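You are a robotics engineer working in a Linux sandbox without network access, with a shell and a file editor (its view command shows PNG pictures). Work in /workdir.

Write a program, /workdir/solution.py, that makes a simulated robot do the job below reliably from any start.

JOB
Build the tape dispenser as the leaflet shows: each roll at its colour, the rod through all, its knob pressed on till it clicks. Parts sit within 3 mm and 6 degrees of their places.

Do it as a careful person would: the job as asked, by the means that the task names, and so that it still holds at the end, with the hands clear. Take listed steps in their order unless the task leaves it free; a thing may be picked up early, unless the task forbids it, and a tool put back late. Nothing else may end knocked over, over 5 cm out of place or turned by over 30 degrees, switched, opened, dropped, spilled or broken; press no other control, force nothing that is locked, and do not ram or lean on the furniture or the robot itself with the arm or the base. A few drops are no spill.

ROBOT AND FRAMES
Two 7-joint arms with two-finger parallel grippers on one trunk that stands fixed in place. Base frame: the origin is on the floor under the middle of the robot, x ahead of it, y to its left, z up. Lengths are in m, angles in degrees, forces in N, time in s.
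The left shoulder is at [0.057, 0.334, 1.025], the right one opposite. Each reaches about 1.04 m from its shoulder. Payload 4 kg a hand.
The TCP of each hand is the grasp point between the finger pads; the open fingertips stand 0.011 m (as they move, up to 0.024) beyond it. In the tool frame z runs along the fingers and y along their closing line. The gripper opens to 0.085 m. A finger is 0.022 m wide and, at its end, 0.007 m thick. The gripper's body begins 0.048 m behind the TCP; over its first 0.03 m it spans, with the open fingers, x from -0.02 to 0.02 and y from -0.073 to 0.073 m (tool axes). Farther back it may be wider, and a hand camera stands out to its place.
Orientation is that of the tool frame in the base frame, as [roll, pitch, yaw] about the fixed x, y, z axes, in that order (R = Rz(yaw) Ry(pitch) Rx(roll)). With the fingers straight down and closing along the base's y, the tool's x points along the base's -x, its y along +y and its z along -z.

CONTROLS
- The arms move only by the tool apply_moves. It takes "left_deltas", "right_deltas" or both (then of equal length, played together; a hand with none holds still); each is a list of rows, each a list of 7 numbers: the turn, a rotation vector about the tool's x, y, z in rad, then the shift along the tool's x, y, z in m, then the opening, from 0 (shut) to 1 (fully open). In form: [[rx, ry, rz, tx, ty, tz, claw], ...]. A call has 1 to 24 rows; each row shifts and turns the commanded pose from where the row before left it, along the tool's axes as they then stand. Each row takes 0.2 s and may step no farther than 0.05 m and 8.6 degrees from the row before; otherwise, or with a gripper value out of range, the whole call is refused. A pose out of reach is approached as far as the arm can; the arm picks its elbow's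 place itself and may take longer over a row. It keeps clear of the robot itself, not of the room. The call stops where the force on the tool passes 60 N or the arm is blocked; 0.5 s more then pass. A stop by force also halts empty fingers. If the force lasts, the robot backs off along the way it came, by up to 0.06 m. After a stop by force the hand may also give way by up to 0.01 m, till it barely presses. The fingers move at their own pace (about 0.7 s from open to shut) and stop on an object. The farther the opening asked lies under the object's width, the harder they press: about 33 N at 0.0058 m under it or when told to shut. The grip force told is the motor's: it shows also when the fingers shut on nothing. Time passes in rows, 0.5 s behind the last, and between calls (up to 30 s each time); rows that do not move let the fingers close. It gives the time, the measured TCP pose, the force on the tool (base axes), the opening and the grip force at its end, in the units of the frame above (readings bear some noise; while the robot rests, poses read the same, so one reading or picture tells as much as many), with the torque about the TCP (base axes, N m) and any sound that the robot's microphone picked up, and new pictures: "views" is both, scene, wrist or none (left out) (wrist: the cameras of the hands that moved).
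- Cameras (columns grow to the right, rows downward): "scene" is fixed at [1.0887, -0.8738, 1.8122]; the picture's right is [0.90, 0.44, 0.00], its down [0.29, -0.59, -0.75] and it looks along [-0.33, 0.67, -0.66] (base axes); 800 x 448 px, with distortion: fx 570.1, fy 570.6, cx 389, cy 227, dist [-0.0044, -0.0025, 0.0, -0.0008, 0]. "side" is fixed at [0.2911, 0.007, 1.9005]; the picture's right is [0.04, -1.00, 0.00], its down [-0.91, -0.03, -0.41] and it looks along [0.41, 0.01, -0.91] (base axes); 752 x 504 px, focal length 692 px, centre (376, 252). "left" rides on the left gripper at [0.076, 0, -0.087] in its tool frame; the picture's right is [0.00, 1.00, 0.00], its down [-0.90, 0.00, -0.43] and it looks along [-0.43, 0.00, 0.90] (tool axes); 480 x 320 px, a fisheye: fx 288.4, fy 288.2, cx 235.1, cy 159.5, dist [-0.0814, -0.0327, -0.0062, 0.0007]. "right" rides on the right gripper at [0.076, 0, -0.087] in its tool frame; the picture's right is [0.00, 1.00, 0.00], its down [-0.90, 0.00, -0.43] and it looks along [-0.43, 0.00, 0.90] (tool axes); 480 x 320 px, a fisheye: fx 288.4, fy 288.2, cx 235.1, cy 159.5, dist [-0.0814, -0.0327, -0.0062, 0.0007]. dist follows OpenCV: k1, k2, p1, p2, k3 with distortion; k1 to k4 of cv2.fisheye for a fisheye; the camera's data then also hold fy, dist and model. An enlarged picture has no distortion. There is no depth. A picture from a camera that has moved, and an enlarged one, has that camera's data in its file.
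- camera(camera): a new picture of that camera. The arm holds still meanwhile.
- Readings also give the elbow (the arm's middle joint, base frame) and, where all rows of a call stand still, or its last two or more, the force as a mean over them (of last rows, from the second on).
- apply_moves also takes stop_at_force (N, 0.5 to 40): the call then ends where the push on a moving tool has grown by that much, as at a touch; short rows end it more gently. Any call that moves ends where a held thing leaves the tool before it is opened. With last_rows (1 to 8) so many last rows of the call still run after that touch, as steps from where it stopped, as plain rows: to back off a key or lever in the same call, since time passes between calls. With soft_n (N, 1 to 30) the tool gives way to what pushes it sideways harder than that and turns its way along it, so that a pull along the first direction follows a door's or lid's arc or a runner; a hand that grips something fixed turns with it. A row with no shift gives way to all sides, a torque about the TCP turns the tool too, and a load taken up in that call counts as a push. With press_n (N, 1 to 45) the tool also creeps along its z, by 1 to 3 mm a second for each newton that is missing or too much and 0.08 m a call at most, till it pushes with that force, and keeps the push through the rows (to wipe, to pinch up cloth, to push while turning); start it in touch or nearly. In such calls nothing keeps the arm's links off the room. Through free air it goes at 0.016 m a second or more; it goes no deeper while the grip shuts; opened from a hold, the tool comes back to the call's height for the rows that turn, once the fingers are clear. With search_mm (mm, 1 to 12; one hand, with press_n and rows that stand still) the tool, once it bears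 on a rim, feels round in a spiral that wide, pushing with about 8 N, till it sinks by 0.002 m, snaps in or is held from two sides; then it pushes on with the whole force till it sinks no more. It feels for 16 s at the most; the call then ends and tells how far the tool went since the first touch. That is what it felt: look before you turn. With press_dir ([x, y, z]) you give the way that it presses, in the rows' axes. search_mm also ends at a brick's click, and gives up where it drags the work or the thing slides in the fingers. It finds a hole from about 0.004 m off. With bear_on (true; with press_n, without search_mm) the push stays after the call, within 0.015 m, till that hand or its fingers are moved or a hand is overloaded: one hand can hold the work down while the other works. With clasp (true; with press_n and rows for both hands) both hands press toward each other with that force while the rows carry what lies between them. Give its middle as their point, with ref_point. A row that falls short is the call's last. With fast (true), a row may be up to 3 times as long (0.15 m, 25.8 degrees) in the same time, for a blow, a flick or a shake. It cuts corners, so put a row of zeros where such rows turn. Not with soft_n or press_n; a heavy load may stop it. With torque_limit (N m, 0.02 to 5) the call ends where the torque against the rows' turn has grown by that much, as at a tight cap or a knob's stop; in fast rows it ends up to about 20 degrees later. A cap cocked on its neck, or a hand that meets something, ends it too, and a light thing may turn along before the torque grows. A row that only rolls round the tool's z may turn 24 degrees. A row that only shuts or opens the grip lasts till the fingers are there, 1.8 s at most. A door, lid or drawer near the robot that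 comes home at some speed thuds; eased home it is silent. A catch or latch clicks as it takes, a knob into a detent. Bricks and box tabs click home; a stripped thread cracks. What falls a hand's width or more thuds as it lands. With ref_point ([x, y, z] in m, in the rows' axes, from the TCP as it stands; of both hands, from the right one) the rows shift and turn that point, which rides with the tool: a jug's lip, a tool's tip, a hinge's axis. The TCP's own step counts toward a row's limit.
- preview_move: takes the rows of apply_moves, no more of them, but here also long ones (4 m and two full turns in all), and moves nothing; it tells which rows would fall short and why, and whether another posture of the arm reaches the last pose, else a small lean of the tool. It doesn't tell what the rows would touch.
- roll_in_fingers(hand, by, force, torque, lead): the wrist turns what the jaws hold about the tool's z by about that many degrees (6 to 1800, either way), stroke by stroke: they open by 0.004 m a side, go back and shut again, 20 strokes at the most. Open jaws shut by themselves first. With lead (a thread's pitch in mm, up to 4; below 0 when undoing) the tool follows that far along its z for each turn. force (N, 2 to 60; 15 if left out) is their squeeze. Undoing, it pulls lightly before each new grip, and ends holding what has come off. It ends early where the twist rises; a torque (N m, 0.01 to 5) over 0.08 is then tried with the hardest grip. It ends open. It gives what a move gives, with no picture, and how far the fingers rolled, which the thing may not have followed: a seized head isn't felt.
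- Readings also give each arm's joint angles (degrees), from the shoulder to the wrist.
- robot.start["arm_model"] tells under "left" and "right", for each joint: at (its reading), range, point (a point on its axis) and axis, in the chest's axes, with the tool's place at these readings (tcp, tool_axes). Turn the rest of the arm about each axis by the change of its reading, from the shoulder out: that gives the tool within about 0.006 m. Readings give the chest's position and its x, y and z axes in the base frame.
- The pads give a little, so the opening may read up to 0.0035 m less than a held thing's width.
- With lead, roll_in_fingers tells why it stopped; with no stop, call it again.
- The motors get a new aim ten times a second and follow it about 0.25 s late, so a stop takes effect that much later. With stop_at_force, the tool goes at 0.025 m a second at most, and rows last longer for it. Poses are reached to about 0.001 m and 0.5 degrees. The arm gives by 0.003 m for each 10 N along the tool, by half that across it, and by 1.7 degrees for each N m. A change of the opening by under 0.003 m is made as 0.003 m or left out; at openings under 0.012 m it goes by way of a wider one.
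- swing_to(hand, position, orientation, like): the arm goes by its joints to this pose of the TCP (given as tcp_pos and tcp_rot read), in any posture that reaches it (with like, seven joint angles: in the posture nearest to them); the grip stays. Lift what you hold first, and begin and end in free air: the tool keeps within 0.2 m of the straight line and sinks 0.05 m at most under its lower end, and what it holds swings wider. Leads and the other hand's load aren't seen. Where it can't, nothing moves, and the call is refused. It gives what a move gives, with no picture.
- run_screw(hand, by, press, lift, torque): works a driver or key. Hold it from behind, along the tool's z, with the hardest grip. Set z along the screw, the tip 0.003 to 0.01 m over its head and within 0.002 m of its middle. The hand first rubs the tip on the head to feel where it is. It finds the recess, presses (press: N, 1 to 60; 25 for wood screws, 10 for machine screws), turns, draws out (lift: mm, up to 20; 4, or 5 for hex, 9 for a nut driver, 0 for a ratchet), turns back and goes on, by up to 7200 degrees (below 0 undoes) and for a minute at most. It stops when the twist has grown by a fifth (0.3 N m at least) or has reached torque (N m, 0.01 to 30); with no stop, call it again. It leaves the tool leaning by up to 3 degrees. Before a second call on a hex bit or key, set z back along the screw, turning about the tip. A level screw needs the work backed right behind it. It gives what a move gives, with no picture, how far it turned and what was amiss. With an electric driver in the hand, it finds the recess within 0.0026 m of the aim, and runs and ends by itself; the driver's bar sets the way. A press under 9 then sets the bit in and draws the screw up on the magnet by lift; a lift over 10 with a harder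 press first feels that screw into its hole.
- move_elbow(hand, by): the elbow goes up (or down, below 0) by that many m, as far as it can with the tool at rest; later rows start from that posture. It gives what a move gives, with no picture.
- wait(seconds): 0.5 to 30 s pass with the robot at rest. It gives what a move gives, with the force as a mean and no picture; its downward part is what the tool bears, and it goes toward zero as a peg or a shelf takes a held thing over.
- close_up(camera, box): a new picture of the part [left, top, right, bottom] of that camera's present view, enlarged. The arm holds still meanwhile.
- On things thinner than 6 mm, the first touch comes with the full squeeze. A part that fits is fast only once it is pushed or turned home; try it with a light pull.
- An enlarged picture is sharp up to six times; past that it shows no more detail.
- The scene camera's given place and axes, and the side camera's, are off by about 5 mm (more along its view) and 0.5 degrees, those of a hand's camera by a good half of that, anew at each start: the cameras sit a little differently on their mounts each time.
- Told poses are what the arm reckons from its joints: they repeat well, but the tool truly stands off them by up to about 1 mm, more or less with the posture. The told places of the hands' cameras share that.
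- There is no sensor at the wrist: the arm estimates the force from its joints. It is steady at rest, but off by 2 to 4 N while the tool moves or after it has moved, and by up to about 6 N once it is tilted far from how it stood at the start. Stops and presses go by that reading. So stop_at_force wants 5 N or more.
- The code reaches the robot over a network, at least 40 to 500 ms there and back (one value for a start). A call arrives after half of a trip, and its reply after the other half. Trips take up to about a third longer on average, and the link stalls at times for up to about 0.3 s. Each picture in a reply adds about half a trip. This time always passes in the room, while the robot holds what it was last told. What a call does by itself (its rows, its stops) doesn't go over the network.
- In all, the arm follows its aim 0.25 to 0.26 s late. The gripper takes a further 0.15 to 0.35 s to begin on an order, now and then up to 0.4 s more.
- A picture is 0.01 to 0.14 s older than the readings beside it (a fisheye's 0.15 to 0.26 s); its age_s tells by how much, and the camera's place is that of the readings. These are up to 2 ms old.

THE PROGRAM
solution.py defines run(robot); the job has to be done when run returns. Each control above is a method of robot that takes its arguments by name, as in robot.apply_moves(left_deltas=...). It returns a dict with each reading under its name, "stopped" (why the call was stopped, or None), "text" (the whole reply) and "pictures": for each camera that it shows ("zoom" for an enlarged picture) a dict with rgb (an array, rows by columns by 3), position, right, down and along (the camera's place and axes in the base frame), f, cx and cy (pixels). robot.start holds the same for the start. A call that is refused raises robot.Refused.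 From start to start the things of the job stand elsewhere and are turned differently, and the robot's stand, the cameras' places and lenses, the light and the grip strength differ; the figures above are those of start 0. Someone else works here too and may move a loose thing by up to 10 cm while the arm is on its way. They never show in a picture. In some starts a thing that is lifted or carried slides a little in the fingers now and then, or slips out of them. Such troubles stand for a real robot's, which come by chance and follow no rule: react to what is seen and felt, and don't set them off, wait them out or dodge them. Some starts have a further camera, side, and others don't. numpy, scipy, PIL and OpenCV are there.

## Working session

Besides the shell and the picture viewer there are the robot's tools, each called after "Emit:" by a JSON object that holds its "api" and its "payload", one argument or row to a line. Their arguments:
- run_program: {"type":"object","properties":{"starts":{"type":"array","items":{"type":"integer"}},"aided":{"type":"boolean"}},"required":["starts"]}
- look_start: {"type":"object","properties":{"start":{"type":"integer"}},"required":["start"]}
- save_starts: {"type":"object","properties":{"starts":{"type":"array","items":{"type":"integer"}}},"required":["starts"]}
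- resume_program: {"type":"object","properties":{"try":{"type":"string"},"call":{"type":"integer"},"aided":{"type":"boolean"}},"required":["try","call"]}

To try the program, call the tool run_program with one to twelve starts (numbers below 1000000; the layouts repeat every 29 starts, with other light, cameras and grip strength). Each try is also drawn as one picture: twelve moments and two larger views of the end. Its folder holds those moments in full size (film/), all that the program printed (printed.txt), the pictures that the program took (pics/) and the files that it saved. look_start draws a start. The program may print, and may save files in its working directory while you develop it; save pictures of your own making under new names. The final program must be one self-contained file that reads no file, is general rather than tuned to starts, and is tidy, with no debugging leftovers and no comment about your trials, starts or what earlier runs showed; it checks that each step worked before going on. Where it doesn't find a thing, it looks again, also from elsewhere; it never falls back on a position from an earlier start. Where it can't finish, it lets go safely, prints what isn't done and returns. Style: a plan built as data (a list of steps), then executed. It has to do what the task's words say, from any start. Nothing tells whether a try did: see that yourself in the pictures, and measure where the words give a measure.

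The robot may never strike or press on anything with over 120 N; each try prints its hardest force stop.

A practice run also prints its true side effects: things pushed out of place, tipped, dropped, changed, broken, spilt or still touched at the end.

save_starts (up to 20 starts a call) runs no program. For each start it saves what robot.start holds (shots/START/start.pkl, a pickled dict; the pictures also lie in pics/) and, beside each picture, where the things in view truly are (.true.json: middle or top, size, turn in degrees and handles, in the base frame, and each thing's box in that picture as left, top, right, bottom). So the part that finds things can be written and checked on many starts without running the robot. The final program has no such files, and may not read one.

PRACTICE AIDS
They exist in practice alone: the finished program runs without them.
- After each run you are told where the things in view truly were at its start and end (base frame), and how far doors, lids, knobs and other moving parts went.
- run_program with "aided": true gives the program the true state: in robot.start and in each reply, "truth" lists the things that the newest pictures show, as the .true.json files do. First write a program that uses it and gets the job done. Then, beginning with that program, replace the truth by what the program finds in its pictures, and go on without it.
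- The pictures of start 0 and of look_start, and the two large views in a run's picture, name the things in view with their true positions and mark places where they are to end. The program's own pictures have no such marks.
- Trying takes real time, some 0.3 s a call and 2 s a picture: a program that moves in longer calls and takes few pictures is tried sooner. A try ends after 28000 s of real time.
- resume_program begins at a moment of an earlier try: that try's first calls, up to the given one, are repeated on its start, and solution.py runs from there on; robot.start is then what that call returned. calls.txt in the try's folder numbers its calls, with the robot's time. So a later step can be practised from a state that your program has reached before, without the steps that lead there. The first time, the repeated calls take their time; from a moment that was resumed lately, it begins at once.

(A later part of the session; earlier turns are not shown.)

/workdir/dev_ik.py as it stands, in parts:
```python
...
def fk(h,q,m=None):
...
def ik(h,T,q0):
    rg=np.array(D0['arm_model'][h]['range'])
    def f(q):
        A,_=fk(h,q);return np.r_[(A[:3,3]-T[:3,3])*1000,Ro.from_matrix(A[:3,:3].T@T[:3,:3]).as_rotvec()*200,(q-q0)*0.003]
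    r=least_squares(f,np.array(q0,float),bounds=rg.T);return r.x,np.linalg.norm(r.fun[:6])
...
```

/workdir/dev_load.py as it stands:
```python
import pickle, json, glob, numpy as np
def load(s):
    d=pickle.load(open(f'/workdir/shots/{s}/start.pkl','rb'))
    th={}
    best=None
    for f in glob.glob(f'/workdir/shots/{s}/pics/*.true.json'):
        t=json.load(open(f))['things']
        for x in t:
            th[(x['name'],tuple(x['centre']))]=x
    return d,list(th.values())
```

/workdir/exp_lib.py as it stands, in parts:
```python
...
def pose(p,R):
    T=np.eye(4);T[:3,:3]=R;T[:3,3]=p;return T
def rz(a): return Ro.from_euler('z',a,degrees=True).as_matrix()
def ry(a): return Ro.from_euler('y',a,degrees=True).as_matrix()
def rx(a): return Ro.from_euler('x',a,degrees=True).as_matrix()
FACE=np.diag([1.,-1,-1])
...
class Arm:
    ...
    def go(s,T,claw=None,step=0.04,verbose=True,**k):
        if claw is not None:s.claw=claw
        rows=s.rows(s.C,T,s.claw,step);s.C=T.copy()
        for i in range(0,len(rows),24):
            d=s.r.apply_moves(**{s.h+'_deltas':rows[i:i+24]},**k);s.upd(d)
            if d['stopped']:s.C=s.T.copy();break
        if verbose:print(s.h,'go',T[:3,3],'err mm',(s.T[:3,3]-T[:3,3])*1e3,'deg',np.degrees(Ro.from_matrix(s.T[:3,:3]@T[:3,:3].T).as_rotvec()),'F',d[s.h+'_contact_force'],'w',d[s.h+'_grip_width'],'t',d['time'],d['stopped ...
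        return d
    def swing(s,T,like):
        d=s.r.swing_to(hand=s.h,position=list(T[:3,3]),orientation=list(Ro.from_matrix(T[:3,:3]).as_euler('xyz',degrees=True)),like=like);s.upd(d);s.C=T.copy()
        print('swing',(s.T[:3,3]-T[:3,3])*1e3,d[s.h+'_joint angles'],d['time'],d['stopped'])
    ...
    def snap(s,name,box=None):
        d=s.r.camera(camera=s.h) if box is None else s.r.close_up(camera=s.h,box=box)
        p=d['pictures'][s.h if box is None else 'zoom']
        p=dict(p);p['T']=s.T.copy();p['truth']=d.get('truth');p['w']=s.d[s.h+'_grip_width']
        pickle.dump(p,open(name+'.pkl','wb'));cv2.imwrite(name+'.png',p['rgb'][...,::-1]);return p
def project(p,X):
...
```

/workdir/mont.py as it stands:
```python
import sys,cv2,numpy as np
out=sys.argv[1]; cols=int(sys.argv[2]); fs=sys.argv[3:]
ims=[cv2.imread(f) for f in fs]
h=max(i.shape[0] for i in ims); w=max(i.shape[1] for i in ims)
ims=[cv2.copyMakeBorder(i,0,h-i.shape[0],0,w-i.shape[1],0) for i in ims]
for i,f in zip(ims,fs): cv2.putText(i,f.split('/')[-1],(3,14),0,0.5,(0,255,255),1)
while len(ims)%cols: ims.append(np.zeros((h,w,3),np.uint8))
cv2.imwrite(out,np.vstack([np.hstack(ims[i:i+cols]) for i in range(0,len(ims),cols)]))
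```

Emit:
{"api": "run_program", "payload": {
  "starts": [0],
  "aided": true
}}

```text
start 0: the program ran to its end; ended at 60 s after 60 calls; force stops 0; side effects: partition is still touched; picture: runs/005_start0/film.png
truly, at the start (base frame, m): dispenser base middle [0.756, 0.01, 0.752], turned -94.0 degrees; partition middle [0.735, 0.405, 0.771], turned -90.0 degrees; partition middle [0.735, 0.367, 0.771], turned -90.0 degrees; partition middle [0.735, 0.329, 0.771], turned -90.0 degrees; partition middle [0.735, 0.291, 0.771], turned -90.0 degrees; partition middle [0.735, 0.253, 0.771], turned -90.0 degrees; partition middle [0.735, 0.215, 0.771], turned -90.0 degrees; satin roll middle [0.736, -0.313, 0.772], turned -94.0 degrees; satin roll middle [0.748, -0.16, 0.772], turned -94.0 degrees; satin roll middle [0.732, -0.364, 0.772], turned -94.0 degrees; satin roll middle [0.74, -0.262, 0.772], turned -94.0 degrees; satin roll middle [0.744, -0.211, 0.772], turned -94.0 degrees; steel rod middle [0.645, -0.256, 0.758], turned 176.0 degrees; rod knob middle [0.643, 0.264, 0.755], turned 0.0 degrees; satin roll tray middle [0.701, -0.259, 0.749], turned -94.0 degrees
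truly, at the end (base frame, m): dispenser base middle [0.756, 0.01, 0.752], turned -94.0 degrees; partition middle [0.735, 0.405, 0.771], turned -90.0 degrees; partition middle [0.735, 0.367, 0.771], turned -90.0 degrees; partition middle [0.735, 0.329, 0.771], turned -90.0 degrees; partition middle [0.735, 0.291, 0.771], turned -90.0 degrees; partition middle [0.735, 0.253, 0.771], turned -90.0 degrees; partition middle [0.761, 0.092, 0.805], turned -94.0 degrees; satin roll middle [0.736, -0.313, 0.772], turned -94.0 degrees; satin roll middle [0.748, -0.16, 0.772], turned -94.0 degrees; satin roll middle [0.732, -0.364, 0.772], turned -94.0 degrees; satin roll middle [0.74, -0.262, 0.772], turned -94.0 degrees; satin roll middle [0.744, -0.211, 0.772], turned -94.0 degrees; steel rod middle [0.645, -0.256, 0.758], turned 176.0 degrees; rod knob middle [0.643, 0.264, 0.755], turned 0.0 degrees; partition tray middle [0.7, 0.31, 0.748], turned -90.0 degrees; dispenser leaflet middle [1.025, 0.062, 0.873], turned -103.0 degrees
7 0.2    0.0641] F [-0.5, -1.0, 1.3] w 0.0248 t 49.9 None [  44.   58.   49.  102.   66.  -25. -100.]
left go [0.72  0.215 0.798] err mm [ 0.1 -0.1  0. ] deg [0.0767 0.2    0.0641] F [-0.6, -0.8, 1.4] w 0.0248 t 50.8 None [  44.   58.   49.  102.   66.  -25. -100.]
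left grip 0 0.006 32.2 53.1
left go [0.72  0.215 0.871] err mm [-0.3  0.3  0. ] deg [0.0767 0.2    0.0641] F [0.4, -0.5, 1.0] w 0.006 t 55.4 None [  44.   48.   48.  100.   91.  -21. -118.]
[{'name': 'partition', 'centre': [0.735, 0.405, 0.771], 'size': [0.006, 0.07, 0.054], 'yaw': -90.0, 'tilt': 0, 'foot_top_z': [0.744, 0.798]}, {'name': 'partition', 'centre': [0.735, 0.367, 0.771], 'size': [0.006, 0.07, 0.054], 'yaw': -90.0, 'tilt': 0, 'foot_top_z': [0.744, 0.798]}, {'name': 'partition', 'centre': [0.735, 0.329, 0.771], 'size': [0.006, 0.07, 0.054], 'yaw': -90.0, 'tilt': 0, 'foot_top_z': [0.744, 0.798]}, {'name': 'partition', 'centre': [0.735, 0.291, 0.771], 'size': [0.006, 0.07, 0.054], 'yaw': -90.0, 'tilt': 0, 'foot_top_z': [0.744, 0.798]}, {'name': 'partition', 'centre': [0.735, 0.253, 0.771], 'size': [0.006, 0.07, 0.054], 'yaw': -90.0, 'tilt': 0, 'foot_top_z': [0.744, 0.798]}, {'name': 'partition', 'centre': [0.735, 0.215, 0.844], 'size': [0.006, 0.07, 0.054], 'yaw': -90.0, 'tilt': 0, 'foot_top_z': [0.817, 0.871]}]
left go [0.7468 0.0933 0.832 ] err mm [-0.0914 -0.2454  0.2   ] deg [0.3129 0.0781 0.1568] F [-0.4, -0.6, 0.8] w 0.006 t 57.8 None [  52.   59.   50.   88.  101.  -22. -140.]
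left go [0.7468 0.0933 0.832 ] err mm [-0.3914 -0.4454  0.2   ] deg [0.167  0.1888 0.1283] F [-0.8, -0.9, 1.0] w 0.006 t 58.9 None [  52.   59.   50.   88.  100.  -22. -140.]
[{'name': 'partition', 'centre': [0.735, 0.405, 0.771], 'size': [0.006, 0.07, 0.054], 'yaw': -90.0, 'tilt': 0, 'foot_top_z': [0.744, 0.798]}, {'name': 'partition', 'centre': [0.735, 0.367, 0.771], 'size': [0.006, 0.07, 0.054], 'yaw': -90.0, 'tilt': 0, 'foot_top_z': [0.744, 0.798]}, {'name': 'partition', 'centre': [0.735, 0.329, 0.771], 'size': [0.006, 0.07, 0.054], 'yaw': -90.0, 'tilt': 0, 'foot_top_z': [0.744, 0.798]}, {'name': 'partition', 'centre': [0.735, 0.291, 0.771], 'size': [0.006, 0.07, 0.054], 'yaw': -90.0, 'tilt': 0, 'foot_top_z': [0.744, 0.798]}, {'name': 'partition', 'centre': [0.735, 0.253, 0.771], 'size': [0.006, 0.07, 0.054], 'yaw': -90.0, 'tilt': 0, 'foot_top_z': [0.744, 0.798]}, {'name': 'partition', 'centre': [0.761, 0.092, 0.805], 'size': [0.006, 0.07, 0.054], 'yaw': -94.0, 'tilt': 0, 'foot_top_z': [0.778, 0.832]}]
```

```bash
cd /workdir; head -30 runs/005_start0/printed.txt | cut -c1-200; cd runs/005_start0; python3 ../../mont.py ../../tmp/a.png 4 oL.png oR.png fL0.png fL1.png b0.png b1.png b2.png b3.png b1z1.png b1z2.png b1z3.png b2z2.png p0.png p1z.png p3.png p4.png
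```

```text
swing [-0.4 -0.3  0. ] [4.3, 18.4, 0.4, 101.4, 3.4, 30.3, -6.3] 7.4 None
swing [-0.1 -0.5 -0.4] [3.8, 18.5, -0.4, 101.2, 4.7, 30.6, -7.7] 15.7 None
left go [0.62 0.3  1.  ] err mm [-0.3  0.   0. ] deg [-0.0866  0.0001 -0.15  ] F [0.7, -0.2, 0.5] w 0.0853 t 16.6 None [  4.  18.   0. 101.   3.  30.  -6.]
left go [0.62 0.3  1.  ] err mm [-0.3  0.   0. ] deg [-0.0866  0.0001 -0.15  ] F [0.6, -0.2, 0.5] w 0.0853 t 17.6 None [  4.  18.   0. 101.   3.  30.  -6.]
right go [ 0.62 -0.3   1.  ] err mm [-0.1 -0.5 -0.5] deg [-0.1733  0.1    -0.0998] F [-0.5, -0.3, -1.5] w 0.0853 t 18.5 None [  4.  18.  -0. 101.   5.  31.  -8.]
left go [0.6961 0.0142 0.882 ] err mm [0.7538 1.5146 1.2   ] deg [-0.  -0.   0.2] F [-1.6, -0.5, 1.0] w 0.0853 t 23.2 None [ 38.  46.  11.  76.  11.  32. -36.]
left go [0.6961 0.0142 0.882 ] err mm [-0.1462 -0.2854 -0.3   ] deg [0.0068 0.0998 0.2   ] F [-0.3, -0.9, 1.0] w 0.0853 t 24.9 None [ 38.  46.  11.  76.  11.  32. -37.]
[ 0.0764 -0.0014 -0.0869]
left go [0.7161 0.0128 0.812 ] err mm [ 0.6026 -0.3903 -0.4   ] deg [-0.  -0.   0.2] F [0.4, -0.4, 0.5] w 0.0853 t 28.4 None [ 37.  54.  11.  74.  11.  26. -37.]
left go [0.7161 0.0128 0.812 ] err mm [-0.0974 -0.4903 -0.2   ] deg [-0.  -0.   0.2] F [0.9, -0.5, 0.3] w 0.0853 t 29.4 None [ 37.  54.  11.  74.  11.  26. -37.]
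[ 0.077  -0.0009 -0.0867]
left go [0.7003 0.074  0.792 ] err mm [ 0.0685 -0.1392  0.6   ] deg [ 0.0214  0.2992 -0.2   ] F [-1.7, 0.0, 1.4] w 0.0853 t 33.5 None [ 60.  64.  45. 106.   4. -25. -53.]
left go [0.7003 0.074  0.792 ] err mm [-0.0315 -0.1392 -0.2   ] deg [ 0.0789  0.2951 -0.1182] F [-1.8, -0.1, 1.4] w 0.0853 t 34.4 None [ 60.  64.  45. 105.   4. -25. -53.]
[ 0.077  -0.0013 -0.0867]
left go [0.733  0.1118 0.802 ] err mm [ 0.1513 -0.6491 -0.3   ] deg [ 0.1039  0.2428 -0.1454] F [-1.0, -0.5, 2.6] w 0.0853 t 39.2 None [ 19.  66.  37.  81.  75. -73. -51.]
left go [0.733  0.1118 0.802 ] err mm [ 0.2513 -0.2491 -0.4   ] deg [-0.0115  0.2503 -0.0275] F [-1.6, 0.2, 2.8] w 0.0853 t 40.1 None [ 19.  66.  37.  82.  75. -73. -51.]
[ 0.0763 -0.0004 -0.0879]
left go [0.735 0.215 0.921] err mm [-0.1 -0.1  0.8] deg [0.0766 0.1001 0.1642] F [0.3, -0.9, 1.4] w 0.0248 t 45.4 None [  47.   48.   58.   95.  104.  -30. -133.]
left go [0.715 0.215 0.851] err mm [-0.2 -0.2 -0.7] deg [0.1532 0.1001 0.2284] F [0.1, -1.4, 1.4] w 0.0248 t 46.6 None [  44.   50.   49.  102.   81.  -22. -110.]
left go [0.715 0.215 0.851] err mm [-0.2 -0.4  0.5] deg [0.0767 0.2    0.0641] F [-0.3, -1.2, 1.2] w 0.0248 t 47.5 None [  44.   50.   49.  102.   82.  -22. -110.]
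left go [0.72  0.215 0.798] err mm [ 0.1 -0.1  0.2] deg [0.0767 0.2    0.0641] F [-0.5, -1.0, 1.3] w 0.0248 t 49.9 None [  44.   58.   49.  102.   66.  -25. -100.]
left go [0.72  0.215 0.798] err mm [ 0.1 -0.1  0. ] deg [0.0767 0.2    0.0641] F [-0.6, -0.8, 1.4] w 0.0248 t 50.8 None [  44.   58.   49.  102.   66.  -25. -100.]
left grip 0 0.006 32.2 53.1
left go [0.72  0.215 0.871] err mm [-0.3  0.3  0. ] deg [0.0767 0.2    0.0641] F [0.4, -0.5, 1.0] w 0.006 t 55.4 None [  44.   48.   48.  100.   91.  -21. -118.]
[{'name': 'partition', 'centre': [0.735, 0.405, 0.771], 'size': [0.006, 0.07, 0.054], 'yaw': -90.0, 'tilt': 0, 'foot_top_z': [0.744, 0.798]}, {'name': 'partition', 'centre': [0.735, 0.367, 0.771], 'si
left go [0.7468 0.0933 0.832 ] err mm [-0.0914 -0.2454  0.2   ] deg [0.3129 0.0781 0.1568] F [-0.4, -0.6, 0.8] w 0.006 t 57.8 None [  52.   59.   50.   88.  101.  -22. -140.]
left go [0.7468 0.0933 0.832 ] err mm [-0.3914 -0.4454  0.2   ] deg [0.167  0.1888 0.1283] F [-0.8, -0.9, 1.0] w 0.006 t 58.9 None [  52.   59.   50.   88.  100.  -22. -140.]
[{'name': 'partition', 'centre': [0.735, 0.405, 0.771], 'size': [0.006, 0.07, 0.054], 'yaw': -90.0, 'tilt': 0, 'foot_top_z': [0.744, 0.798]}, {'name': 'partition', 'centre': [0.735, 0.367, 0.771], 'si
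```

View /workdir/tmp/a.png

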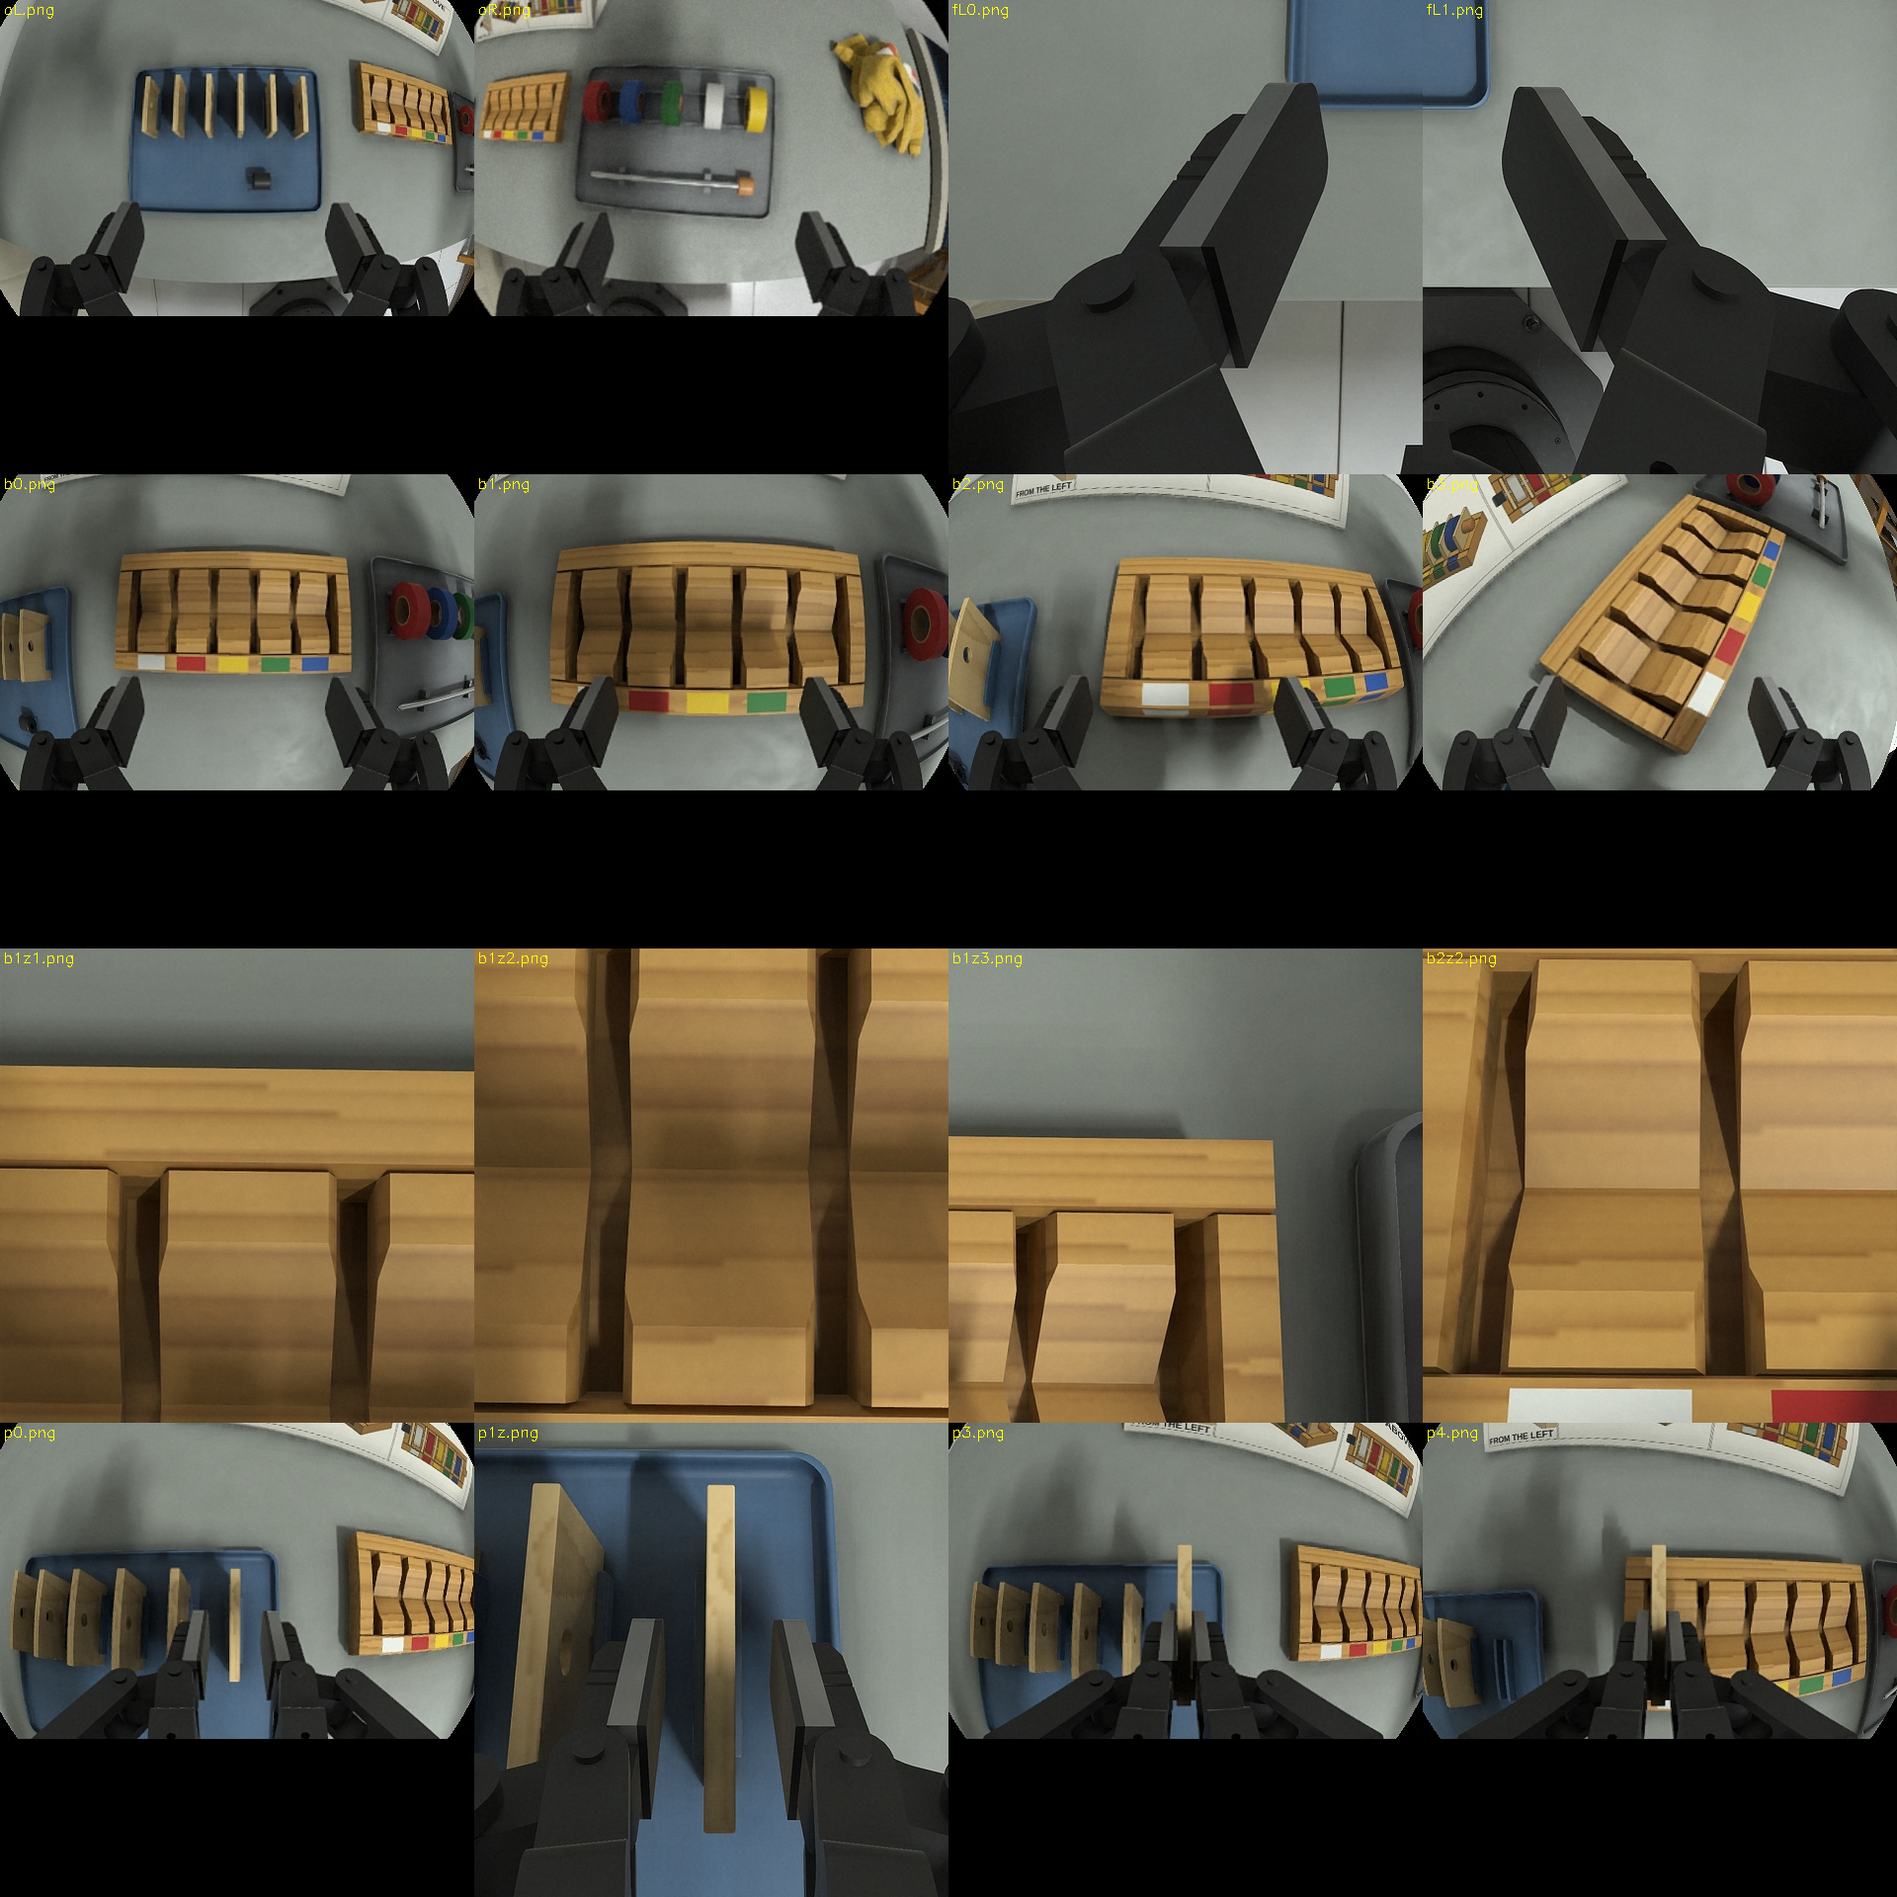

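```bash
cd /workdir; python3 - <<'E'
from dev_ik import *
for seed in ([-30,50,-50,90,-60,30,80],[-30,50,-50,90,100,-30,-80]):
  for p,R in (([0.62,0.3,1.0],ry(-35)@FACE),([0.62,0.3,0.95],ry(-40)@FACE),([0.72,0.215,0.8],ry(-40)@FACE),([0.72,0.5,0.8],ry(-40)@FACE),([0.76,-0.09,0.8],ry(-40)@FACE),([0.64,0.3,0.76],rx(-30)@rz(90)@FACE),([0.64,0.3,0.76],rx(-30)@rz(-90)@FACE)):
    q,e=ik('left',pose(p,R),seed);print(p,q.round(0),round(e,2),fk('left',q)[1][3])
E
cat exp_lib.py - > solution.py <<'E'
def zbox(p,X,m=6):
    u=project(p,X);lo=u.min(0)-m;hi=u.max(0)+m
    return [int(x) for x in np.clip([*lo,*hi],0,[480,320,480,320])]
def corners(c,yaw,s):
    return np.array(c)+np.array([[a,b,d] for a in(-.5,.5) for b in(-.5,.5) for d in(-.5,.5)])*s@rz(yaw).T
def run(robot):
    L=Arm(robot,'left');R=Arm(robot,'right')
    tr={}
    b=[t for t in robot.start['truth'] if t['name']=='dispenser base'][0]
    c=np.array(b['centre']);yaw=b['yaw']+90
    L.swing(pose([0.62,0.3,0.97],ry(-40)@FACE),[-30,40,-50,100,-70,30,90])
    R.swing(pose([0.62,-0.3,0.97],ry(-40)@FACE),[30,40,50,100,70,30,-90])
    L.go(L.C);R.go(R.C)
    for A in (L,R):
        A.snap('o'+A.h);A.snap('f0'+A.h,[70,190,170,290]);A.snap('f1'+A.h,[305,190,405,290])
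    B=rz(yaw)
    for A,s in((L,1),(R,-1)):
        home=A.C.copy()
        for i,(off,Rt) in enumerate([([-0.09,0.08*s,0.11],B@ry(-40)@FACE),([-0.09,-0.04*s,0.11],B@ry(-45)@FACE),([-0.02,0.15*s,0.1],B@rz(-70*s)@ry(-40)@FACE),([-0.04,0.05*s,0.14],B@rz(-20*s)@ry(-25)@FACE)]):
            T=pose(c+B@off,Rt);A.go(T,verbose=False);d=A.go(T)
            p=A.snap(f'b{i}{A.h}')
            p=A.snap(f'bz{i}{A.h}',zbox(p,corners(c,yaw,[0.104,0.208,0.024])))
        A.go(home)
E
```

```text
[0.62, 0.3, 1.0] [ 20.  17.  20. 107. -11.  22.   7.] 0.0 [0.1799 0.2933 1.4265]
[0.62, 0.3, 0.95] [ 18.  21.  18. 117. -55.   5.  49.] 0.0 [0.2068 0.287  1.4169]
[0.72, 0.215, 0.8] [ -5.  53. -30. 100. -66. -30.  68.] 0.0 [0.392  0.3658 1.281 ]
[0.72, 0.5, 0.8] [-38.  54. -29.  97. -54.  -7.  83.] 0.0 [0.3215 0.5433 1.2763]
[0.76, -0.09, 0.8] [ 25.  72. -43.  54. -91. -54.  96.] 0.0 [0.4257 0.1678 1.1557]
[0.64, 0.3, 0.76] [ -8.  59.   8.  74. -41.  62. -53.] 0.0 [0.4173 0.3873 1.2396]
[0.64, 0.3, 0.76] [-23.  62. -22.  73. -12.  54. 109.] 0.0 [0.3972 0.4812 1.2262]
[0.62, 0.3, 1.0] [  29.   18.   32.  108.  157.  -23. -163.] 0.0 [0.1798 0.2697 1.4237]
[0.62, 0.3, 0.95] [  22.   21.   22.  117.  117.   -6. -123.] 0.0 [0.2065 0.278  1.4159]
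[0.72, 0.215, 0.8] [  -7.   54.  -34.  100.  114.   33. -109.] 0.0 [0.3959 0.3805 1.2734]
[0.72, 0.5, 0.8] [-21.  49.  -1.  97.  70. -13. -53.] 0.0 [0.3555 0.4495 1.2996]
[0.76, -0.09, 0.8] [ 27.  71. -36.  54.  83.  51. -83.] 0.0 [0.4164 0.1572 1.1671]
[0.64, 0.3, 0.76] [ -38.   76.  -62.   72.   34.   59. -102.] 0.0 [0.3752 0.5862 1.1354]
[0.64, 0.3, 0.76] [-18.  60. -12.  73. 157. -56. -64.] 0.0 [0.4039 0.4502 1.2356]
```

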